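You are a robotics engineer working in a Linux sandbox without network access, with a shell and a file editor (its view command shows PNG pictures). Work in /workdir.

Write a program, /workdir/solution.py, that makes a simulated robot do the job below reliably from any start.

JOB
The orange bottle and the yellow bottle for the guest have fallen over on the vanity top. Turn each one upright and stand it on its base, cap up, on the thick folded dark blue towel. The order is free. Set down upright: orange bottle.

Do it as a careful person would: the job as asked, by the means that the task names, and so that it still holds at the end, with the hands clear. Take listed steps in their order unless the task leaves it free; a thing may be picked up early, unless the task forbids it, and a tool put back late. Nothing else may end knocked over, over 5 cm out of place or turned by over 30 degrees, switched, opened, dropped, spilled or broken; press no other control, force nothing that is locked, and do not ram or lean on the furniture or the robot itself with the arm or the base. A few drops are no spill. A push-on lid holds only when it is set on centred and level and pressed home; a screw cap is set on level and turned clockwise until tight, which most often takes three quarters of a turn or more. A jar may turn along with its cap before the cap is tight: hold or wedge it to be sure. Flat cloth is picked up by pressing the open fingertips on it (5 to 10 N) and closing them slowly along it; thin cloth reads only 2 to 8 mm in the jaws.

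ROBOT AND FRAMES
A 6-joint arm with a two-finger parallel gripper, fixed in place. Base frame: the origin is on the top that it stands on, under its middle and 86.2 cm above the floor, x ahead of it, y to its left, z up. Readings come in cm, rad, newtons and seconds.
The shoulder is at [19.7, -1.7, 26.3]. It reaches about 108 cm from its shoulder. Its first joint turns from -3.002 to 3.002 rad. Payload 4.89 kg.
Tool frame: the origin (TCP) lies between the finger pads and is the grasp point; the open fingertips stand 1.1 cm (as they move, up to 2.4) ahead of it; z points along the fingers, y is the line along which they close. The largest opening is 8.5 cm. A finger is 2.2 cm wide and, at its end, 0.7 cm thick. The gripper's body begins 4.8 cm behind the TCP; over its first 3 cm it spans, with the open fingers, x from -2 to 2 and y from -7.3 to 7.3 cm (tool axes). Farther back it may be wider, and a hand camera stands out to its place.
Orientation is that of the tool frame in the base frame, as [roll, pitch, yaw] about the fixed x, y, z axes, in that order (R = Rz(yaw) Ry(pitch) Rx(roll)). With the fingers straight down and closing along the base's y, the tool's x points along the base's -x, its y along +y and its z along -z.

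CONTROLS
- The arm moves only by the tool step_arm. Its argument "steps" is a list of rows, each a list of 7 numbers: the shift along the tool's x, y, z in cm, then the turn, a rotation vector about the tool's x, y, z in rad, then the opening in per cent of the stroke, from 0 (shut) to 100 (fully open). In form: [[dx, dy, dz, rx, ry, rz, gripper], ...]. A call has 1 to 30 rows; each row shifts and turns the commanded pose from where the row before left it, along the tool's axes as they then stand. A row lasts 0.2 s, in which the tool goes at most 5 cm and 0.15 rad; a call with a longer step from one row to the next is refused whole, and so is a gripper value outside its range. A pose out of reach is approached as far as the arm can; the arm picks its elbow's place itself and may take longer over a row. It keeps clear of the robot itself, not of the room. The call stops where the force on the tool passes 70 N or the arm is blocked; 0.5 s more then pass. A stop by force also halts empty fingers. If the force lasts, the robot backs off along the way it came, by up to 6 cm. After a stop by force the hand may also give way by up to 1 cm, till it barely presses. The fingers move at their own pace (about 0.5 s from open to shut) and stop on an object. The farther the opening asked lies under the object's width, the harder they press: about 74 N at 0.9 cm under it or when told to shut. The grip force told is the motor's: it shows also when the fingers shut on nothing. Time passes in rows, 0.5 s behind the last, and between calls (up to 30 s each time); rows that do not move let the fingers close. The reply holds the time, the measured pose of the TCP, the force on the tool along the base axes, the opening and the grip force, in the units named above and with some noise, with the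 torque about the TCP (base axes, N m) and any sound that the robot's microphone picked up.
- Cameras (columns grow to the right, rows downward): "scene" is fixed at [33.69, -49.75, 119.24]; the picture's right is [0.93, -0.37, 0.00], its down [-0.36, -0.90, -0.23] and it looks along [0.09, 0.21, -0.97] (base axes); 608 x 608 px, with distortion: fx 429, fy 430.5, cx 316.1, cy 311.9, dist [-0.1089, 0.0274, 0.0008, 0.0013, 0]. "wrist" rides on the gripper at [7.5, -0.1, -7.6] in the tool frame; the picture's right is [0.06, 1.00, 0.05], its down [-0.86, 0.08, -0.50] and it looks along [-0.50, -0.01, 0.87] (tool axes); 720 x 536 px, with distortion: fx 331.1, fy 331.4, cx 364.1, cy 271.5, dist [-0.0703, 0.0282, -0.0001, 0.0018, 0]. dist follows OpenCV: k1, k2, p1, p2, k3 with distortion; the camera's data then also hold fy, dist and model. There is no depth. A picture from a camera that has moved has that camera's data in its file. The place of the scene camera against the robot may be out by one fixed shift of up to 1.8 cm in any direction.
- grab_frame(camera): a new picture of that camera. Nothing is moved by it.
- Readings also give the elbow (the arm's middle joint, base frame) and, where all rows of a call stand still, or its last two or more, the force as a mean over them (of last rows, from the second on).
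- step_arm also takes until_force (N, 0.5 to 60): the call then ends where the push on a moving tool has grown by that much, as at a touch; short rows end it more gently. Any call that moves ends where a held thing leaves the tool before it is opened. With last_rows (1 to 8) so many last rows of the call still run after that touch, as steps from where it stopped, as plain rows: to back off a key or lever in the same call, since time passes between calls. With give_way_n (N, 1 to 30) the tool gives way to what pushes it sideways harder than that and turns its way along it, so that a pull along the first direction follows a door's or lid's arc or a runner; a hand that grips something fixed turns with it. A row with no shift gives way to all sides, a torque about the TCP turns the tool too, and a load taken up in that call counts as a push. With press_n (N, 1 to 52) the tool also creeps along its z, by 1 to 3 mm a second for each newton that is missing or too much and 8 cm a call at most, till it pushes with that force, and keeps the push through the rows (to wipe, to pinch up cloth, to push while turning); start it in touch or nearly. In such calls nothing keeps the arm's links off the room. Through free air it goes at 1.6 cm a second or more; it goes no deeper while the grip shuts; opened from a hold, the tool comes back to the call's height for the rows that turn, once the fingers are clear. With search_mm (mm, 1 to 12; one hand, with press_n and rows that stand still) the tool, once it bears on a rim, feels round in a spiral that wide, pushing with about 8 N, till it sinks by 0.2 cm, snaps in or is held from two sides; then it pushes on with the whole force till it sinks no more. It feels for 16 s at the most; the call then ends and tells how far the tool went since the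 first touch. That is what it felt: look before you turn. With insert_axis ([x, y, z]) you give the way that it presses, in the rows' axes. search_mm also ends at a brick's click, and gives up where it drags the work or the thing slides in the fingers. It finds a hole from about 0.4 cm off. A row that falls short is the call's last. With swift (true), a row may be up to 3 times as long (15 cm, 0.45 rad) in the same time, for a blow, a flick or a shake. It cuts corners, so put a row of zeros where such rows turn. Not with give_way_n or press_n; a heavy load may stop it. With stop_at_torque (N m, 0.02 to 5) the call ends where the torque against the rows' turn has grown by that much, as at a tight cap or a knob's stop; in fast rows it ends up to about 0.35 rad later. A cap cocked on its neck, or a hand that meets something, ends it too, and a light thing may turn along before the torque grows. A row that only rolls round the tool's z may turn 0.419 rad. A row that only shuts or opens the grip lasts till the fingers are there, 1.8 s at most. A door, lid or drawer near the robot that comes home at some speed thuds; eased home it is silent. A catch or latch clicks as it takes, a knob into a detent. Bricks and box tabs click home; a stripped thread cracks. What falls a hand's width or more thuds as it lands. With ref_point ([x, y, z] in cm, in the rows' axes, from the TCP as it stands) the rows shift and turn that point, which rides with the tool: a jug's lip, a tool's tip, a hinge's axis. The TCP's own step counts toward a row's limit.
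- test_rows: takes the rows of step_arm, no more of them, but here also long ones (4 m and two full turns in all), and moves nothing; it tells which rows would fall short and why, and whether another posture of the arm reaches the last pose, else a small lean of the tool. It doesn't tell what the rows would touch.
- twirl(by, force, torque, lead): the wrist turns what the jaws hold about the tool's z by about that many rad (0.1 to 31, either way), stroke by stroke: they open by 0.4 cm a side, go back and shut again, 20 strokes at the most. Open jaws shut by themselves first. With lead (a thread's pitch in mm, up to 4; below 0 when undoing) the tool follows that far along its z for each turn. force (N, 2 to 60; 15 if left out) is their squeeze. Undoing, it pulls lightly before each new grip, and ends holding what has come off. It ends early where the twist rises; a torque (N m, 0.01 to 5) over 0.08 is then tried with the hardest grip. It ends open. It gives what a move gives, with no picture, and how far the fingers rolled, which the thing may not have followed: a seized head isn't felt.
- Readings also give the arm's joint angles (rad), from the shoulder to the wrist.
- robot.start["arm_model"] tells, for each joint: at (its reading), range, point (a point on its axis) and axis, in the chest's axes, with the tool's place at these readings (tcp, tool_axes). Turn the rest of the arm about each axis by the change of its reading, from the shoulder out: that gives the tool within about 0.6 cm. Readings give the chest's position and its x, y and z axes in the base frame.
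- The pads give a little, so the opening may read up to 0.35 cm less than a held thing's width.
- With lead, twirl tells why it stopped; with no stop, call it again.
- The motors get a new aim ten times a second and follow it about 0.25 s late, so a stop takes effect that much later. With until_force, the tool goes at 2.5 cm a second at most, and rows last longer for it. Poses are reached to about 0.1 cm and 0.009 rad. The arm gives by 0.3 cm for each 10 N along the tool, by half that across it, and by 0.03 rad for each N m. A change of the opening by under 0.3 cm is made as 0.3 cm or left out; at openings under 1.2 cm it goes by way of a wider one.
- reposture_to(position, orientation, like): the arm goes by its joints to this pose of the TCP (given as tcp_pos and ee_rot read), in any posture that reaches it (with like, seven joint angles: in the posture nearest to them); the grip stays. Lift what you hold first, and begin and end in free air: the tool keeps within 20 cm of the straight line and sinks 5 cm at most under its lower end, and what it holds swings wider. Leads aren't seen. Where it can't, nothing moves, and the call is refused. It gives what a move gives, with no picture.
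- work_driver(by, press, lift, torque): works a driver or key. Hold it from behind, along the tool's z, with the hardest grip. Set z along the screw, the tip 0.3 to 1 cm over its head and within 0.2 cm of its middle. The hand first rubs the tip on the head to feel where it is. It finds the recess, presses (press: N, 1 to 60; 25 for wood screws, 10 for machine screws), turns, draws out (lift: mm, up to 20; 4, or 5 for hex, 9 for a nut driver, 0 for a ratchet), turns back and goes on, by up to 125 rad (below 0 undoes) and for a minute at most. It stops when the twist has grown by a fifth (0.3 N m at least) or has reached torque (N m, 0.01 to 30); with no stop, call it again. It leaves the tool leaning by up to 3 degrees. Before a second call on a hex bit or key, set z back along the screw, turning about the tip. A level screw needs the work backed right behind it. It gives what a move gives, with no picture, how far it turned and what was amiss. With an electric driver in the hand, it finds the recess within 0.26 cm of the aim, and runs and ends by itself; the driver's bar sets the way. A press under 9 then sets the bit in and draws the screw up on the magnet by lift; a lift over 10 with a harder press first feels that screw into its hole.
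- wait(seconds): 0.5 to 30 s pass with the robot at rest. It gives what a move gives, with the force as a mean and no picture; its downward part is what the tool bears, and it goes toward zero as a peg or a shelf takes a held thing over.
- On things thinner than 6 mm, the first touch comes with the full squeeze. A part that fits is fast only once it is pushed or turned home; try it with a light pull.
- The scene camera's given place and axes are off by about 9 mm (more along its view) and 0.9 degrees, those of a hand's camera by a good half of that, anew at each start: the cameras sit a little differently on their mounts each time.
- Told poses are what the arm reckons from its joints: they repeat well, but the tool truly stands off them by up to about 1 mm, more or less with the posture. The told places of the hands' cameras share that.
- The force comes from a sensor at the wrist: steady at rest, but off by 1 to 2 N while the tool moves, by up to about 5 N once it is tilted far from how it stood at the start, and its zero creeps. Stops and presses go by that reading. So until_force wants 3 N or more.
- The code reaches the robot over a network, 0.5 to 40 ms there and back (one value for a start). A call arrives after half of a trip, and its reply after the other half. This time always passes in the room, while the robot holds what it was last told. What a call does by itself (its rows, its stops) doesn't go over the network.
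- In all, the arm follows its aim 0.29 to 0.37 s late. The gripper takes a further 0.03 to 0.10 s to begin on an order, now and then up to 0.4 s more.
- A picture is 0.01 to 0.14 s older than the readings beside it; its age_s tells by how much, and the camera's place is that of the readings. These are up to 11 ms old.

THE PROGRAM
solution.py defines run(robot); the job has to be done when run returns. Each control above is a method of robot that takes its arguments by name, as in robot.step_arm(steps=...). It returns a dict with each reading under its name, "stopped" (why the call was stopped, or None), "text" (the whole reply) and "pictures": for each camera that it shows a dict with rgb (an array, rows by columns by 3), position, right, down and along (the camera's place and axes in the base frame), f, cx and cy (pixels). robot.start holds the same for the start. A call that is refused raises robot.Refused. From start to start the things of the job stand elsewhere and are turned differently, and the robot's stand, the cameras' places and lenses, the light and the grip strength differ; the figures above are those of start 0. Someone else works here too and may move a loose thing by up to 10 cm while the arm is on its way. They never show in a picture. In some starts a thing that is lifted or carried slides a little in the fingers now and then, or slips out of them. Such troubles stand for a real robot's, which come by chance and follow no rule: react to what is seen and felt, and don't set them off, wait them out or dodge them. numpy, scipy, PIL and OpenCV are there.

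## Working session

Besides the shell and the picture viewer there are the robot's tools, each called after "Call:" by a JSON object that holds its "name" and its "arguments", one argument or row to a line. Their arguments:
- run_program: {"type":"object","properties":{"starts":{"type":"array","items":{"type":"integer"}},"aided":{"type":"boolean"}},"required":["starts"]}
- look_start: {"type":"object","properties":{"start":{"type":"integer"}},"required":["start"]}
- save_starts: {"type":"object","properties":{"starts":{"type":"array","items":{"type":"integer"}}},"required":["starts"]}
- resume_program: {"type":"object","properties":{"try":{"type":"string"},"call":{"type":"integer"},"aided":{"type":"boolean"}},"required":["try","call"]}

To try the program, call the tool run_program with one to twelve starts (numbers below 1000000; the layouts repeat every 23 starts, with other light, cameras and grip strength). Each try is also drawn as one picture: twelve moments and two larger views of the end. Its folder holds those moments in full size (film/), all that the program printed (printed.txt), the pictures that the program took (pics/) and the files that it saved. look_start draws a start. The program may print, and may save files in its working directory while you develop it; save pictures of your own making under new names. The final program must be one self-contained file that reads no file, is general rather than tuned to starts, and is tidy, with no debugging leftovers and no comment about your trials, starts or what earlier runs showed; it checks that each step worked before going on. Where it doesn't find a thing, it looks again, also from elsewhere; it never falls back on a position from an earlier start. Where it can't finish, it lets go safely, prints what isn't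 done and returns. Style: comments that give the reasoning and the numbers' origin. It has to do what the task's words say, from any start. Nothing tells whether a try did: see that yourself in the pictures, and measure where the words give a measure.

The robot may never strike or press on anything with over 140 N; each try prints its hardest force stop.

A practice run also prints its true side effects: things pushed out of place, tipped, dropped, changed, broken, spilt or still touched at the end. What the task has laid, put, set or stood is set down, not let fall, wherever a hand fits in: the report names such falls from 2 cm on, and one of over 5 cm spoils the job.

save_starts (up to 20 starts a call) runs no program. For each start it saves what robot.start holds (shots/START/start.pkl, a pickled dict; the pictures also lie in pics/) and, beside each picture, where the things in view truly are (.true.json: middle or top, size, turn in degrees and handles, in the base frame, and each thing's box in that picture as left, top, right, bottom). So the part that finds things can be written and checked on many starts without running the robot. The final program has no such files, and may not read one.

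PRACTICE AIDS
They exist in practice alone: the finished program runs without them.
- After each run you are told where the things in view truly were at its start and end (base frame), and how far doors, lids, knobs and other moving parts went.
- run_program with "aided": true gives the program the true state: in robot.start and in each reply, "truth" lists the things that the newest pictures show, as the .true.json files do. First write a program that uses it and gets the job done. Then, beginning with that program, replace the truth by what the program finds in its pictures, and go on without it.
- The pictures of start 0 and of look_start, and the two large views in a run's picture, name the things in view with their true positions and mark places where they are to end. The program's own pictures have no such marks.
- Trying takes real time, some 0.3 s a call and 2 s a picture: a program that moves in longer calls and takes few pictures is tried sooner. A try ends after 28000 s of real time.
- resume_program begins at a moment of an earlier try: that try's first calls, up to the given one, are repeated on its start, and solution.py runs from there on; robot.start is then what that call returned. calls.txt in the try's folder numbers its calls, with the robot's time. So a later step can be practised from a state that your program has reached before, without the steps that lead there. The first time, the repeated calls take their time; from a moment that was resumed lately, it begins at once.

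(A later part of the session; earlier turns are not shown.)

```bash
cd /workdir && cat src/c_bottle.py
```

```text
# ----------------------------------------------------------------- bottles

class Shape:
    """A flattened bottle of unit length (foot to the flip lid's seam): z is its axis, x its wide side.

    profile: rows of height, half width, half thickness and squareness of the
    section (2 is an ellipse). labels: for the +y and the -y face, the lower
    and upper end of the white label and the part of the width that it covers.
    """

    BOX, CELL = np.array([(-0.21, -0.13, -0.02), (0.21, 0.13, 1.08)]), 0.005  # a box round it, cut into cells
    AIR, LABEL, COLOUR, WHITE_CAP = range(4)  # what a cell is, or lies under

    def __init__(self, colour, usual_length, profile, labels, coloured_up_to):
        self.colour, self.usual_length = colour, usual_length
        profile = np.array(profile)
        self.section = PchipInterpolator(profile[:, 0], profile[:, 1:])
        self.top = profile[-1, 0]
        heights = np.unique(np.concatenate([profile[:, 0], np.arange(0.05, self.top, 0.025)]).round(3))
        angles = np.linspace(0, 2 * np.pi, 48, endpoint=False)
        self.rings = np.array([self.surface(h, angles) for h in heights])
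        self.normals = np.array([self.normal(h, angles) for h in heights])
        # The rims are listed twice, the second time with the normal of the end face.
        self.rings = np.concatenate([self.rings[:1], self.rings, self.rings[-1:]])
        self.normals = np.concatenate([0 * self.normals[:1] - UP, self.normals, 0 * self.normals[:1] + UP])
        x, y, z = np.moveaxis(self.rings, 2, 0)
        self.in_white_cap = z > coloured_up_to
        self.coloured = ~self.in_white_cap
        borders = []
        for face, (low, high, part) in zip((1, -1), labels):
            self.coloured &= ~((y * face > 0) & (z > low) & (z < high) & (np.abs(x) < part * x.max(1, keepdims=True)))
            edge = np.arccos(part ** (self.section(0.3)[2] / 2))
            borders += [(h, face * a, face * way, 0) for h in np.arange(low + 0.03, high - 0.02, 0.04)
                        for a, way in ((edge, 1), (np.pi - edge, -1))]
            borders += [(high, face * a, 0, -1) for a in np.linspace(edge + 0.2, np.pi - edge - 0.2, 9)]
        # Points where label or cap begin: place, surface normal, and the way out of the colour.
        borders = [(self.surface(h, a), self.normal(h, a),
                    unit(self.surface(h + 0.01 * dh, a + 0.01 * da) - self.surface(h, a))) for h, a, da, dh in borders]
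        if coloured_up_to < self.top:
            borders += [(self.surface(0.92, a), heading(a), UP) for a in angles]
        self.borders = np.array(borders)
        self.coarse_skin, self.fine_skin = self.skin(13, 12), self.skin(42, 48)
        cells = grid_of(*[np.arange(low, high, self.CELL) for low, high in zip(*self.BOX)])
        filled = np.abs(cells[..., 1]) < self.depth(cells, 1)
        self.cells = np.full(filled.shape, self.AIR, np.int8)
        self.cells[filled] = np.where(self.coloured_near(cells[filled]), self.COLOUR, self.LABEL)
        self.cells[filled & (cells[..., 2] > coloured_up_to)] = self.WHITE_CAP

    def coloured_near(self, points):
        return self.coloured.ravel()[cKDTree(self.rings.reshape(-1, 3)).query(points)[1]]

    def depth(self, points, k):
        """Half the bottle's extent along its axis k (0 or 1) on the lines through these points."""
        heights = np.clip(points[..., 2], 0, self.top)
        *halves, squareness = np.moveaxis(self.section(heights), -1, 0)
        rest = np.maximum(1 - np.abs(points[..., 1 - k] / halves[1 - k]) ** squareness, 0)
        return halves[k] * rest ** (1 / squareness) * (heights == points[..., 2])

    def cells_at(self, points):
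        index = np.moveaxis((points - self.BOX[0]) / self.CELL + 0.5, -1, 0).astype(int)
        return self.cells.ravel()[np.ravel_multi_index(index, self.cells.shape, mode="clip")]

    def met_by(self, rays):
        """For rows of points along rays, what each ray meets first."""
        cells = self.cells_at(rays)
        return cells[np.arange(len(cells)), (cells != self.AIR).argmax(1)]

    def skin(self, rows, columns):
        """The coloured patches of the surface: their places, and normals as long as their areas."""
        angles = np.linspace(0, 2 * np.pi, columns, endpoint=False)
        corners = np.array([self.surface(h, angles) for h in np.linspace(0, self.top, rows + 1)])
        corners = np.concatenate([corners[:1] * UP, corners, corners[-1:] * UP])
        beside = np.roll(corners, -1, 1)
        places = (corners[:-1] + corners[1:] + beside[:-1] + beside[1:]).reshape(-1, 3) / 4
        areas = np.cross(beside[1:] - corners[:-1], corners[1:] - beside[:-1]).reshape(-1, 3) / 2
        coloured = self.coloured_near(places)
        return places[coloured], areas[coloured]

    def surface(self, height, angle):
        a, b, squareness = self.section(height)
        c, s = np.cos(angle), np.sin(angle)
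        return np.stack([a * np.sign(c) * np.abs(c) ** (2 / squareness),
                         b * np.sign(s) * np.abs(s) ** (2 / squareness), height + 0 * c], axis=-1)

    def normal(self, height, angle):
        around = self.surface(height, angle + 0.05) - self.surface(height, angle - 0.05)
        along = self.surface(min(height + 0.004, self.top), angle) - self.surface(max(height - 0.004, 0), angle)
        return unit(np.cross(around, along))


# Proportions measured from calibrated pictures of the two bottles. Their size is fitted anew each time.
ORANGE = Shape("orange", 18.0,
               [(0.0, 0.180, 0.107, 2.55), (0.02, 0.188, 0.112, 2.55), (0.15, 0.192, 0.115, 2.55),
                (0.38, 0.178, 0.109, 2.55), (0.62, 0.193, 0.116, 2.55), (0.70, 0.185, 0.111, 2.55),
                (0.80, 0.137, 0.096, 2.35), (0.90, 0.096, 0.097, 2.0), (0.915, 0.098, 0.098, 2.0),
                (0.92, 0.110, 0.110, 2.0), (1.05, 0.110, 0.110, 2.0)],
               labels=[(0.27, 0.60, 0.91), (0.11, 0.537, 0.86)], coloured_up_to=0.913)
YELLOW = Shape("yellow", 20.0,
               [(0.0, 0.186, 0.105, 2.5), (0.02, 0.192, 0.110, 2.5), (0.38, 0.194, 0.113, 2.5),
                (0.68, 0.193, 0.112, 2.5), (0.75, 0.183, 0.103, 2.5), (0.82, 0.137, 0.091, 2.3),
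                (0.90, 0.093, 0.094, 2.0), (0.915, 0.101, 0.101, 2.0),
                (0.92, 0.103, 0.103, 2.0), (1.046, 0.103, 0.103, 2.0)],
               labels=[(0.09, 0.63, 0.90), (0.11, 0.573, 0.845)], coloured_up_to=1.1)

LOOSE = [3, 3, 3, 0.4, 0.4, 0.4]  # how far off a rough guess may be; see Bottle.fitted
NEAR = [1, 1, 0.5, 0.1, 0.1, 0.2, 0.01]  # and one from a moment ago
FINE = (0.7, 0.5, 0.4, 0.3, 0.3)  # how far from the outline a good guess looks for edges, round by round
GOOD_MATCH = 0.55  # the bottles mostly reach 0.75 and more
FAIR_MATCH = 0.45  # enough where a bottle is expected, though it be shaded or partly hidden


class Bottle:
    """A shape at a pose (origin in the middle of its foot), with a length."""

    def __init__(self, shape, pose, length):
        self.shape, self.pose, self.length = shape, pose, length

    @property
    def axis(self):
        return self.pose.R[:, 2]

    @property
    def lean(self):
        return np.arccos(np.clip(self.axis[2], -1, 1))

    @property
    def middle(self):
        return self.on_axis(0.5)

    def on_axis(self, height):
        return self.pose.p + self.axis * height * self.length

    def at(self, pose):
        return Bottle(self.shape, pose, self.length)

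    def points(self):
        return self.pose.apply(self.shape.rings * self.length)

    def balls(self):
        """Balls (x, y, z, radius) that fill the bottle, in its own frame."""
        body = [(x, 0, h, 0.115) for x in (-0.08, 0.08) for h in np.linspace(0.08, 0.7, 6)]
        return np.array(body + [(0, 0, h, 0.115) for h in (0.83, 0.96)]) * self.length

    def widths(self, heights):
        """Its width and its thickness between pads at these heights; a pad reaches about 1.3 to either side."""
        pads = np.add.outer([-1.3, 0, 1.3], heights) / self.length
        return 2 * self.length * self.shape.section(np.clip(pads, 0, self.shape.top)).max(0).T[:2]

    def gap_to(self, other):
        """How far foot or cap are from those of another pose of this bottle."""
        return max(np.linalg.norm(self.on_axis(h) - other.on_axis(h)) for h in (0, 1))

    def silhouette(self, view, margin=0.0):
        """Mask of the pixels that the bottle covers, grown by a margin."""
        uv, depth = view.project(self.pose.apply(self.shape.rings * self.length + margin * self.shape.normals))
        mask = np.zeros(view.clear.shape, np.uint8)
        for k in np.nonzero(np.minimum(depth[1:].max(1), depth[:-1].max(1)) > 0.5)[0]:
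            cv2.fillConvexPoly(mask, cv2.convexHull(uv[k:k + 2][depth[k:k + 2] > 0.5].round().astype(np.int32)), 1)
        return mask

    def outline(self, view):
        """Points where the colour should end in a view, with the outward direction in the picture."""
        shape, points = self.shape, self.points()
        normals = shape.normals @ self.pose.R.T
        facing = (normals * unit(view.pose.p - points)).sum(2)
        places, ways = [], []
        for along in (0, 1):  # the contour runs where the surface turns away from the camera
            ahead = [np.roll(a, -1, along) for a in (facing, points, normals, shape.coloured)]
            crossed = (facing * ahead[0] < 0) & shape.coloured & ahead[3]
            crossed[-1] = False
            part = (facing[crossed] / (facing[crossed] - ahead[0][crossed]))[:, None]
            places.append(points[crossed] * (1 - part) + ahead[1][crossed] * part)
            ways.append(normals[crossed] * (1 - part) + ahead[2][crossed] * part)
        contour = sum(map(len, places))
        border = self.pose.apply(shape.borders[:, 0] * self.length)
        shown = ((shape.borders[:, 1] @ self.pose.R.T) * unit(view.pose.p - border)).sum(1) > 0
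        places = np.concatenate(places + [border[shown]])
        ways = np.concatenate(ways + [shape.borders[shown, 2] @ self.pose.R.T])
        uv, depth = view.project(places)
        outward = unit(view.project(places + 0.01 * ways)[0] - uv)
        hidden = (view.sample(self.silhouette(view), uv + 2.5 * outward) > 0.5) & (np.arange(len(uv)) < contour)
        # A strip of colour under 5 pixels wide, as beside a label, is lost in the blur.
        apart = uv[None] - uv[:, None]
        inward, sideways = -(apart * outward[:, None]).sum(2), (apart * outward[:, None, ::-1]) @ [1, -1]
        spacing = 0.03 * self.length * view.K[0, 0] / np.maximum(depth, 1)[:, None]
        thin = ((outward @ outward.T < -0.5) & (np.abs(inward) < 5) & (np.abs(sideways) < spacing)).any(1)
        keep = view.shows(uv + 3 * outward, depth) & view.shows(uv - 3 * outward, depth) & ~hidden & ~thin
        return places[keep], uv[keep], depth[keep], outward[keep]

    def misses(self, view, reach):
        """The outline, and how many pixels outward of it the colour really ends (NaN: not within reach cm)."""
        places, uv, depth, outward = self.outline(view)
        span = np.clip(reach * view.K[0, 0] / depth, 2.0, 90.0)
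        steps = np.linspace(-1, 1, 31) * span[:, None]
        along = uv[:, None] + steps[..., None] * outward[:, None]
        colour = view.sample(view.colour(self.shape.colour), along) - 0.5
        ends = (colour[:, :-1] > 0) & (colour[:, 1:] <= 0) & view.shows(along[:, 1:], depth[:, None])
        k = np.where(ends, np.abs(steps[:, :-1] + steps[:, 1:]), np.inf).argmin(1)
        rows = np.arange(len(k))
        inside, outside = colour[rows, k], colour[rows, k + 1]
        miss = steps[rows, k] + inside / np.maximum(inside - outside, 1e-6) * span / 15
        return places, uv, depth, outward, np.where(ends.any(1), miss, np.nan)

    def match(self, views, within=0.25):
        """The part of the outline that these views confirm."""
        found = [hit for view in views for hit in np.isfinite(self.misses(view, within)[-1])]
        return sum(found) / (len(found) + 5)

    def overlap(self, views):
        return overlaps(self.shape.colour, self.shape.fine_skin,
                        self.middle[None], self.pose.R[None], np.array([self.length]), views)[0]

    def fitted(self, views, spread, reaches=(1.5, 1.0, 1.0) + FINE):
        """The pose and length near these that best fit the outline to the views.

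        spread tells how far off they may be: shift, turn and the length's relative error.
        """
        trust = np.diag(1 / np.array(spread))
        bottle = self
        for reach in reaches:
            drift = np.concatenate([bottle.middle - self.middle, turn_vector(bottle.pose.R @ self.pose.R.T),
                                    [np.log(bottle.length / self.length)]])
            rows, values = [trust], [-trust @ drift]
            for view in views:
                places, uv, depth, outward, miss = bottle.misses(view, reach)
                # A point's shift along this direction is what moves the outline outward.
                flat = view.local_rays(uv)[:, :2]
                across = np.column_stack([outward, -(outward * flat).sum(1)]) @ view.pose.R.T
                pixel = depth / view.K[0, 0]
                error = 2 * np.hypot(0.7 * pixel, 0.04)  # doubled, as neighbours err alike
                weight = 1 / error / np.sqrt(1 + (miss * pixel / np.maximum(0.3 * reach, pixel)) ** 2)
                arm = places - bottle.middle
                found = np.isfinite(miss)
                rows.append((np.column_stack([across, np.cross(arm, across), (arm * across).sum(1)])
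                             * weight[:, None])[found])
                values.append((miss * pixel * weight)[found])
            step = np.linalg.lstsq(np.concatenate(rows), np.concatenate(values), rcond=None)[0]
            R, length = turn(step[3:6]) @ bottle.pose.R, bottle.length * np.exp(np.clip(step[6], -0.2, 0.2))
            bottle = Bottle(self.shape, Pose(bottle.middle + step[:3], R).backed(length / 2), length)
        return bottle

    def confirmed(self, views):
        """This bottle as the views show it, or None if it is not about where it was."""
        seen = self.fitted(views, NEAR)
        return seen if seen.gap_to(self) < 2.0 and seen.match(views) > FAIR_MATCH else None

    def white_cap(self):
        """This bottle, outlined by its white cap (if it has one) instead of its colour."""
        shape = copy.copy(self.shape)
        shape.colour, shape.coloured, shape.borders = "white", shape.in_white_cap, shape.borders[:0]
        return Bottle(shape, self.pose, self.length)

    def traced(self, view):
        """This bottle, outlined by just the edges that this view shows, so that even a small move of it is seen."""
        _, uv, depth, outward, miss = self.misses(view, 0.8)
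        places = view.pose.apply(view.local_rays(uv + miss[:, None] * outward) * depth[:, None])
        marks = np.stack([(places - self.pose.p) / self.length, unit(view.pose.p - places),
                          outward @ view.pose.R.T[:2]], axis=1)
        shape = copy.copy(self.shape)
        shape.coloured, shape.borders = np.zeros_like(shape.coloured), marks[np.isfinite(miss)] @ self.pose.R
        return Bottle(shape, self.pose, self.length)


def overlaps(colour, skin, middles, axes, lengths, views):
    """For many guessed bottles: how much of their colour the views confirm, less what they deny (cm2 a view)."""
    places, areas = skin
    points = middles[:, None] + (places - 0.5 * UP) @ axes.transpose(0, 2, 1) * lengths[:, None, None]
    areas = areas @ axes.transpose(0, 2, 1) * lengths[:, None, None] ** 2
    total = np.zeros(len(middles))
    for view in views:
        uv, _ = view.project(points)
        vote = view.sample((2 * view.colour(colour).astype(np.int8) - 1) * view.clear, uv)
        total += (vote * np.maximum((areas * unit(view.pose.p - points)).sum(2), 0)).sum(1)
    return total / len(views)


def colour_clumps(colour, views, grid):
    """The largest clumps of grid points that have this colour in most of the views showing them."""
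    shown, coloured = np.zeros(grid.shape[:3]), np.zeros(grid.shape[:3])
    for view in views:
        uv, depth = view.project(grid)
        shows = view.shows(uv, depth)
        shown += shows
        coloured += shows * view.sample(cv2.dilate(view.colour(colour), np.ones((5, 5), np.uint8)), uv)
    clumps, count = ndimage.label((coloured > 1.5) & (coloured > 0.7 * shown), np.ones((3, 3, 3)))
    weights = ndimage.sum(coloured ** 2, clumps, np.arange(1, count + 1))
    return [grid[clumps == k + 1] for k in np.argsort(-weights)[:5]]


def nearest_views(views, place, count):
    seeing = [view for view in views if view.shows(*view.project(place[None]))[0]]
    return sorted(seeing, key=lambda view: np.linalg.norm(view.pose.p - place))[:count]


def guess_bottle(shape, clump, views, lean, sizes):
    """A rough guess at a bottle with about this lean: many random poses, the best of which are varied ever less."""
    random, count = np.random.default_rng(0), 3000 if lean else 1500
    angles = random.uniform(0, 2 * np.pi, (count, 3))
    angles[:, 1] = random.normal(lean, 0.25 if lean else 0.08, count)
    axes = Rotation.from_euler("ZYZ", angles).as_matrix()
    lengths = random.uniform(*sizes, count)
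    middles = random.choice(clump, count) + axes[:, :, 2] * (random.uniform(-0.4, 0.5, count) * lengths)[:, None]
    for spread in (1.2, 1.0, 0.8, 0.6, 0.4, 0.3):
        best = np.repeat(np.argsort(-overlaps(shape.colour, shape.coarse_skin, middles, axes, lengths, views))[:30], 20)
        noise = random.normal(0, spread, (len(best), 7)) * [0.7, 0.7, 1.2, *[0.12 if lean else 0.04] * 2, 0.4, 0.6]
        noise[::20] = 0
        middles, axes = middles[best] + noise[:, :3], axes[best] @ turn(noise[:, 3:6])
        lengths = np.clip(lengths[best] + noise[:, 6], *sizes)
    k = overlaps(shape.colour, shape.coarse_skin, middles, axes, lengths, views).argmax()
    return Bottle(shape, Pose(middles[k], axes[k]).backed(0.5 * lengths[k]), lengths[k])


def credible(bottle, views):
    """Whether a bottle could rest like this, and shows as much colour as a real one does from above (cm2)."""
    return bottle.lean < 110 * DEG and bottle.overlap(views) > (5 if bottle.lean < 20 * DEG else 20)


def find_bottle(shape, views, grid, length=None):
    """The bottle of this shape (and length, if that is known) that the views show among the grid's points, or None."""
    sizes = np.multiply((0.97, 1.03), length) if length else np.multiply((0.83, 1.17), shape.usual_length)
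    found = []
    for clump, lean in itertools.product(colour_clumps(shape.colour, views, grid), (0, np.pi / 2)):
        near = nearest_views(views, clump.mean(0), 4)
        guess = len(near) > 1 and guess_bottle(shape, clump, near, lean, sizes)
        if not guess or guess.overlap(near) < (12 if lean else 3):
            continue
        # A bottle looks much the same end for end or rolled over, so each of these is fitted too.
        fits = [guess.at(Pose(guess.middle, guess.pose.R @ turn([flip, 0, 0]) @ turn(roll * UP)).backed(guess.length / 2))
                for flip in {0, 2 * lean} for roll in np.arange(6) * np.pi / 3]
        for keep, reaches in ((3, (2.0, 1.5, 1.0, 0.7)), (1, (1.5, 1.0, 1.0) + FINE)):
            fits = [fit.fitted(near, LOOSE + [0.01 if length else 0.1], reaches) for fit in fits]
            fits = sorted(fits, key=lambda fit: -fit.overlap(near) * fit.match(near))[:keep]
        best, match = fits[0], fits[0].match(near)
        if 0.95 * sizes[0] < best.length < 1.05 * sizes[1] and match > GOOD_MATCH and credible(best, near):
            found.append((match * best.overlap(near), best))
    return max(found, key=lambda entry: entry[0])[1] if found else None
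```

```bash
cd /workdir && cat src/d_room.py src/f_arm.py
```

```text
# -------------------------------------------------------------------- room

def find_vanity(scene):
    """The vanity's frame (origin on the front edge, y toward the mirror) and the side to which its top runs on.

    The front edge is a long straight step in brightness that has the robot just
    behind it, white top on that side, and plain darker floor on the other.
    """
    grey = np.log(np.maximum(scene.balanced().min(2), 0.1))
    slopes = [cv2.Sobel(cv2.blur(grey, (3, 3)), cv2.CV_32F, 1 - k, k, scale=1 / 8) * scene.clear for k in (0, 1)]
    white = ((grey > -0.45) & scene.clear).view(np.uint8)
    plain = ((cv2.dilate(np.hypot(*slopes), np.ones((15, 15))) < 0.06) & (grey < -0.2) & scene.clear).view(np.uint8)
    offsets = np.arange(-35, 0, 0.25)
    lines = grid_of(np.arange(20, 115, 1.5), offsets, [0])[:, :, 0]  # nearer than 20, the robot hides the edge
    strip = grid_of(np.arange(30, 105, 3), np.arange(2, 35, 3), [0]).reshape(-1, 3)
    best = -1, None, None
    for angle, side in itertools.product(np.arange(0, 360, 0.5) * DEG, (1, -1)):
        frame = Pose(level(HUB), turn(UP * angle))
        uv, _ = scene.project(frame.apply(lines * [side, 1, 1]))
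        along = side * unit(uv[-1] - uv[0])
        gx, gy = (scene.sample(slope, uv) for slope in slopes)
        rise, askew = gx * along[:, 1] - gy * along[:, 0], np.abs(gx * along[:, 0] + gy * along[:, 1])
        hits = ndimage.minimum_filter1d(np.clip(rise - 6 * askew, 0, 0.02), 2, axis=0).sum(0)
        frame = frame.shifted(frame.R[:, 1] * offsets[hits.argmax()])
        behind, before = (scene.project(frame.apply(strip * [side, way, 1]))[0] for way in (1, -1))
        floor = (scene.sample(plain, before).sum() + 5) / (scene.sample(scene.clear.view(np.uint8), before).sum() + 10)
        score = hits.max() * scene.sample(white, behind).mean() * (0.3 + floor)
        if score > best[0]:
            best = score, frame, side
    return best[1:]


class Towel:
    """The folded towel: pose (origin in the middle of its top, x along it), half sizes and its blue's saturation."""

    THICKNESS = 5.5  # as measured by touch; a bottle sinks in by about half of that

    def __init__(self, pose, half, blue):
        self.pose, self.half, self.blue = pose, np.asarray(half), blue

    def inside(self, points):
        """How far these points are inside the towel's rim, seen from above."""
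        return (self.half - np.abs(self.pose.inverse().apply(points)[..., :2])).min(-1)

    def covers(self, other):
        """Whether another outline lies within this one, but for the tips of its corners."""
        points = other.pose.apply(grid_of(*np.outer(other.half, np.linspace(-1, 1, 11)), [0]).reshape(-1, 3))
        return (self.inside(points) > -1.5).mean() > 0.85


def from_above(views, cells, measure):
    """What measure(view) shows at these cells, going mostly by the views from right above them."""
    total, weight = np.zeros(cells.shape[:2]), np.full(cells.shape[:2], 1e-30)
    for view in views:
        uv, depth = view.project(cells)
        steep = view.shows(uv, depth) * unit(view.pose.p - cells)[..., 2] ** 20
        total += steep * view.sample(measure(view), uv)
        weight += steep
    return (total / weight).astype(np.float32)


def find_towel(views, cells):
    """The towel among these 0.5 cm cells at half its height, or None: the only broad patch of deep blue.

    The brush is narrow, and the face cloth is paler and cut up by white stripes.
    """
    blue = from_above(views, cells, View.blueness)
    broad = cv2.erode(cv2.blur(blue, (5, 5)), cv2.getStructuringElement(cv2.MORPH_ELLIPSE, (15, 15)), borderValue=0)
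    core = np.unravel_index(broad.argmax(), broad.shape)
    if broad[core] < 0.4:
        return None
    patches, _ = ndimage.label(ndimage.binary_opening(blue > 0.8 * broad[core], np.ones((7, 7))))
    towel = cells[patches == patches[core]]
    middle, size, angle = cv2.minAreaRect(towel[:, :2].astype(np.float32))
    if size[0] < size[1]:
        size, angle = size[::-1], angle + 90
    if not (14 < size[0] < 31 and 12 < size[1] < 22):  # it measures about 24 by 17, less what the robot's plate hides
        return None
    top = Pose([*middle, towel[0, 2] + Towel.THICKNESS / 2], turn(UP * angle * DEG))
    return Towel(top, np.array(size) / 2, broad[core])


def hand_balls(camera, width):
    """Balls (x, y, z, radius) that fill the hand and its camera, in the tool frame: fingers, palm, the rest."""
    inner, tip = width / 2, finger_tip(width)
    balls = [(x, sign * (inner + 0.45), tip - back, 0.5)
             for x in (-0.6, 0.6) for sign in (1, -1) for back in (0.45, 2.2)]
    balls += [(0, sign * (inner + 1.3), tip - 4.8, 1.4) for sign in (1, -1)]
    balls += [(0, y * (4.3 + width / 8.5), -6.6, 2.1) for y in (-1, -0.5, 0, 0.5, 1)]
    balls += [(0, 0, z, 4.0) for z in (-10.3, -14.0)]
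    balls += [(-4.4, y, z, 1.5) for y in (-0.8, 0.8) for z in (-9.6, -11.6)]  # the cable box
    body = camera.backed(2.2).p
    return np.array(balls + [(*body, 2.2), (5.2, 0, body[2] - 0.5, 1.8)])


FINGER_BALLS, PALM_BALLS = 10, 5


def placed(poses, balls):
    """Balls given in a frame, as they stand at each of these poses of that frame."""
    centres = poses.apply(balls[:, :3])
    return np.concatenate([centres, np.broadcast_to(balls[:, 3:], centres[..., :1].shape)], axis=-1)


def arm_balls(q):
    """Balls that fill the arm at rows of joint angles: shoulder and upper arm, elbow and forearm, wrist."""
    side, elbow, cuff, wrist, R = skeleton(q)
    knuckle = cuff + WRIST_SIDE * side

    def chain(a, b, count, radius):
        centres = np.linspace(a, b, count, axis=1)
        return np.concatenate([centres, np.full_like(centres[..., :1], radius)], axis=2)

    upper = [chain(HUB + 0 * side, HUB + 14.5 * side, 3, 6.3), chain(HUB + 13.8 * side, elbow + 13.8 * side, 8, 5.3)]
    fore = [chain(elbow + 14.5 * side, elbow + 2 * side, 3, 6.3), chain(elbow, cuff, 9, 4.0)]
    hand = [chain(cuff - side, knuckle, 4, 4.4), chain(knuckle - 0.25 * (wrist - knuckle), wrist, 4, 4.4),
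            chain(wrist - 2.5 * R[:, :, 2], wrist + 7 * R[:, :, 2], 3, 4.4)]
    return [np.concatenate(part, axis=1) for part in (upper, fore, hand)]


def ball_gaps(a, b):
    """For each row, the smallest gap between two sets of balls."""
    square = (a[..., :3] ** 2).sum(-1)[..., None] + (b[..., :3] ** 2).sum(-1)[..., None, :]
    square = square - 2 * a[..., :3] @ np.swapaxes(b[..., :3], -1, -2)
    return (np.sqrt(np.maximum(square, 0)) - a[..., 3, None] - b[..., None, :, 3]).min((-1, -2))


def box_gaps(balls, low, high):
    """For each row, the smallest gap between a set of balls and a box."""
    beyond = np.maximum(np.subtract(low, balls[..., :3]), balls[..., :3] - high)
    return (np.linalg.norm(np.maximum(beyond, 0), axis=-1) + np.minimum(beyond.max(-1), 0) - balls[..., 3]).min(-1)


def tightness(gap, wanted):
    """0 with the wanted gap, 1 at a touch, and steeply more for an overlap."""
    return np.maximum(1 - gap / wanted, 0) ** 2 + 8 * np.maximum(-gap, 0)


class Room:
    """What is known of the vanity and the things on it."""

    MIRROR = 55.0  # the mirror cabinet begins no nearer than this behind the front edge
    # The robot's own stand, as boxes measured in pictures: the plate, which reaches out over the top,
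    # the pole on it with the berth that the arm gives it, and the arm's foot.
    STAND = [((-12.5, -21.3, 7), (15.3, 14, 10)), ((-12, -21, 7), (-4, -13.4, 150)), ((0, -6, 7), (12, 6, 22))]

    def __init__(self, scene, camera):
        self.vanity, self.side = find_vanity(scene)
        self.camera = camera
        self.table = 0.0
        self.towel = None
        self.bottles = {}
        self.points = np.zeros((0, 3))
        self.dents = []  # where the first bottle has been stood on the towel
        self.field = None  # for each 1 cm cell, the distance to the nearest thing
        self.bare = np.zeros((0, 4))  # places on the bare top, each with its distance to the nearest thing or edge

    def at(self, points):
        """Places given as: along the top away from the robot, behind the front edge, above the base."""
        return self.vanity.apply(np.asarray(points, float) * [self.side, 1, 1])

    def local(self, points):
        return self.vanity.inverse().apply(points) * [self.side, 1, 1]

    def on_top(self, bottle):
        """Whether a bottle stands or lies on the hard top."""
        return bottle.middle[2] - self.table < (0.5 if bottle.lean < 45 * DEG else 0.2) * bottle.length + 1.2

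    def sights_of(self, bottle, views):
        """The views nearest to a bottle, less what the other bottle hides of it."""
        def distance(thing, view):
            return np.linalg.norm(level(thing.middle - view.pose.p))

        return [view.without([other for other in self.bottles.values()
                              if other.shape is not bottle.shape and distance(other, view) < distance(bottle, view)])
                for view in nearest_views(views, bottle.middle, 4)]

    def take_in(self, points):
        """Part a survey's surface points into the top and what stands on it."""
        low = points[np.abs(points[:, 2]) < 2.5, 2]
        if len(low):
            self.table = np.percentile(low, 25)  # the rest are on the face cloth and the cords
        points = points[(points[:, 2] > self.table + 2) & (self.stand_gaps(np.insert(points, 3, 0, 1)[:, None]) > 1.5)]
        self.points = points[cKDTree(points).query_ball_point(points, 2.5, return_length=True) > 100]  # not stray matches

    def map(self):
        """Take the surface points that are neither towel nor bottle for the tops of things to keep clear of."""
        points = self.points
        if self.towel:
            points = points[(self.towel.inside(points) < -2) | (points[:, 2] > self.towel.pose.p[2] + 2.5)]
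        for bottle in self.bottles.values():
            balls = placed(bottle.pose, bottle.balls())
            points = points[(cdist(points, balls[:, :3]) - balls[:, 3]).min(1) > 2.5]
        self.points = points
        self.corner, shape = np.array([-20, -10, 0]), (160, 80, 45)
        cells = np.round(self.local(points) - self.corner).astype(int)
        cells = cells[((cells >= 0) & (cells < shape)).all(1)]
        self.tops = np.full(shape[:2], -1)
        np.maximum.at(self.tops, tuple(cells[:, :2].T), cells[:, 2])
        self.field = ndimage.distance_transform_edt(np.arange(shape[2]) > self.tops[..., None])

    def map_bare(self, views, cells):
        """Note which of these 0.5 cm cells on the top are bare, or will be once a bottle is lifted off them."""
        bare = from_above(views, cells, View.whiteness) > 0.6
        hidden = np.zeros_like(bare)
        for bottle in self.bottles.values():
            balls = placed(bottle.pose, bottle.balls())
            if self.on_top(bottle):
                hidden |= (np.linalg.norm(cells[..., None, :2] - balls[:, :2], axis=-1) - balls[:, 3]).min(-1) < 2
        # Under a bottle and in its shadow, the top is taken to be as it is next to that.
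        bare = bare[tuple(ndimage.distance_transform_edt(hidden, return_indices=True)[1])]
        bare &= (self.local(cells)[..., 1] > 2) & (self.thing_gaps(np.insert(cells, 3, 0, 2)[:, :, None] + [0, 0, 2, 0]) > 0.5)
        free = 0.5 * ndimage.distance_transform_edt(np.pad(bare, 1))[1:-1, 1:-1]
        spots = np.dstack([cells, free])[::4, ::4].reshape(-1, 4)
        elsewhere = cdist(self.bare[:, :3], spots[:, :3]).min(1) > 2
        self.bare = np.concatenate([self.bare[elsewhere], spots[spots[:, 3] > 4]])

    def within_bare(self, points):
        """How far these points are inside the bare top, seen from above."""
        return (self.bare[:, 3] - cdist(points[:, :2], self.bare[:, :2])).max(1, initial=-np.inf)

    def stand_gaps(self, balls):
        return np.min([box_gaps(balls, *box) for box in self.STAND], axis=0)

    def thing_gaps(self, balls):
        if self.field is None:  # unseen so far: anything may stand there, up to the height of a spray bottle
            return (balls[..., 2] - balls[..., 3]).min(-1) - 28
        cells = np.moveaxis(self.local(balls[..., :3]) - self.corner, -1, 0)
        return (ndimage.map_coordinates(self.field, cells, order=1, cval=20) - balls[..., 3]).min(-1)

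    def crowding(self, q, width, bottle=None, hold=None):
        """How tight it is for the arm at rows of joint angles.

        The hand may touch the given bottle. With hold (the tool's pose in the bottle's frame) it carries it.
        """
        tools = poses_at(q)
        upper, fore, wrist = arm_balls(q)
        hand = placed(tools, hand_balls(self.camera, width))
        ends = hand
        if hold is not None:
            ends = np.concatenate([hand, placed(tools @ hold.inverse(), bottle.balls())], axis=1)
        moving = np.concatenate([ends, wrist, fore], axis=1)
        solid = np.concatenate([ends[:, FINGER_BALLS:], wrist], axis=1)
        local, radii = self.local(moving[..., :3]), moving[..., 3]
        gaps = [(self.thing_gaps(ends), 4.0),
                (self.thing_gaps(np.concatenate([wrist, fore], axis=1)), 9.0),  # the map lacks thin spouts and handles
                ((solid[..., 2] - solid[..., 3]).min(1) - self.table, 2.5),
                ((self.MIRROR - local[..., 1] - radii).min(1) + 2, 4.0),
                ((local[..., 0] - radii).min(1) + 22, 4.0),  # a side wall may stand right behind the robot
                (self.stand_gaps(moving), 2.0),
                (ball_gaps(np.concatenate([ends, wrist], axis=1), upper), 3.0),
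                (ball_gaps(ends, fore), 1.5)]
        for other in self.bottles.values():
            if bottle is None or other.shape is not bottle.shape:
                whole = np.concatenate([moving, upper], axis=1)
                gaps.append((ball_gaps(whole, placed(other.pose, other.balls())) - 0.5, 3.5))
        if self.towel:
            parts = np.concatenate([self.towel.pose.inverse().apply(moving[..., :3]), moving[..., 3:]], axis=2)
            gaps.append((box_gaps(parts, [*-self.towel.half, -20], [*self.towel.half, 0]), 5.5))
        return sum(tightness(*gap) for gap in gaps)


# --------------------------------------------------------------------- arm

class Trouble(Exception):
    """A step did not work out; the job goes on from a new look."""


class NoWay(Trouble):
    """The arm cannot make a move as things stand."""


class Slid(Trouble):
    """The robot stopped because the bottle moved in the fingers, which still hold it."""


def rows_along(poses, opening):
    """The rows of step_arm that lead from each of these poses to the next."""
    steps = poses[:-1].inverse() @ poses[1:]
    return np.column_stack([steps.p, turn_vector(steps.R), np.full(len(steps), opening)]).tolist()


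def paced(path, pace):
    """Poses along a path, at most pace cm (and a like turn of tool and joints) apart, closer at both ends."""
    steps = path[:-1].inverse() @ path[1:]
    turns = turn_vector(steps.R)
    joints = np.nan_to_num(np.abs(np.diff(joints_for(path), axis=0)).max(1))
    sizes = np.max([np.linalg.norm(steps.p, axis=1), 34 * np.linalg.norm(turns, axis=1), 25 * joints], axis=0)
    gone = np.concatenate([[0], np.cumsum(sizes + 1e-9)]) / pace
    rows = np.ones(int(np.ceil(gone[-1])))
    if pace > 1:
        rows = np.concatenate([[0.3, 0.65], rows[1:], [0.65, 0.3]])
    at = np.interp(np.concatenate([[0], np.cumsum(rows)]) / rows.sum() * gone[-1], gone, np.arange(len(gone)))
    k = np.minimum(at.astype(int), len(steps) - 1)
    part = (at - k)[:, None]
    return path[k] @ Pose(part * steps.p[k], turn(part * turns[k]))


class Arm:
    """The robot's controls, in poses and centimetres."""

    def __init__(self, robot):
        self.robot = robot
        self.reading = robot.start
        self.opening = 100.0  # per cent, as last asked
        self.seat = Pose(np.zeros(3), np.eye(3))
        self.told_camera = self.pose.inverse() @ self.look().told

    @property
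    def pose(self):
        return Pose(self.reading["tcp_pos"], Rotation.from_euler("xyz", self.reading["ee_rot"]).as_matrix())

    @property
    def width(self):
        return self.reading["gripper_width"]

    def look(self):
        view = View(self.robot.grab_frame(camera="wrist")["pictures"]["wrist"], self.pose, self.width)
        view.pose = view.told @ self.seat
        return view

    def overview(self):
        """The scene camera's view, less the arm itself."""
        q = np.delete(self.reading["joint angles"], 2)  # the third of the seven readings is no joint of this arm
        view = View(self.robot.grab_frame(camera="scene")["pictures"]["scene"])
        return view.without_balls(np.concatenate(arm_balls(q[None]), axis=1)[0])

    def rest(self, seconds=0.5):
        """Stand still; gives the mean upward force on the tool."""
        self.reading = self.robot.wait(seconds=seconds)
        return self.reading["mean force"][2]

    def grip(self, width):
        self.opening = float(np.clip(100 * width / OPEN, 0, 100))
        self.reading = self.robot.step_arm(steps=[[0, 0, 0, 0, 0, 0, self.opening]] * 3)

    def can_follow(self, poses):
        """Whether the robot itself expects to reach these poses, one after the other."""
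        poses = poses[np.unique(np.linspace(0, len(poses) - 1, 28).round().astype(int))]
        try:
            reply = self.robot.test_rows(steps=rows_along(Pose.join([self.pose, poses]), self.opening))
        except self.robot.Refused:
            return False
        return "row" not in str(reply.get("would fall short"))

    def follow(self, path, pace, **guard):
        """Go along a path at pace cm a row; gives why the robot stopped, if it did."""
        rows = rows_along(paced(path, pace), self.opening)
        for k in range(0, len(rows), 30):
            try:
                self.reading = self.robot.step_arm(steps=rows[k:k + 30], **guard)
            except self.robot.Refused as refusal:
                return str(refusal)
            if self.reading["stopped"]:
                return self.reading["stopped"]
        return None
```

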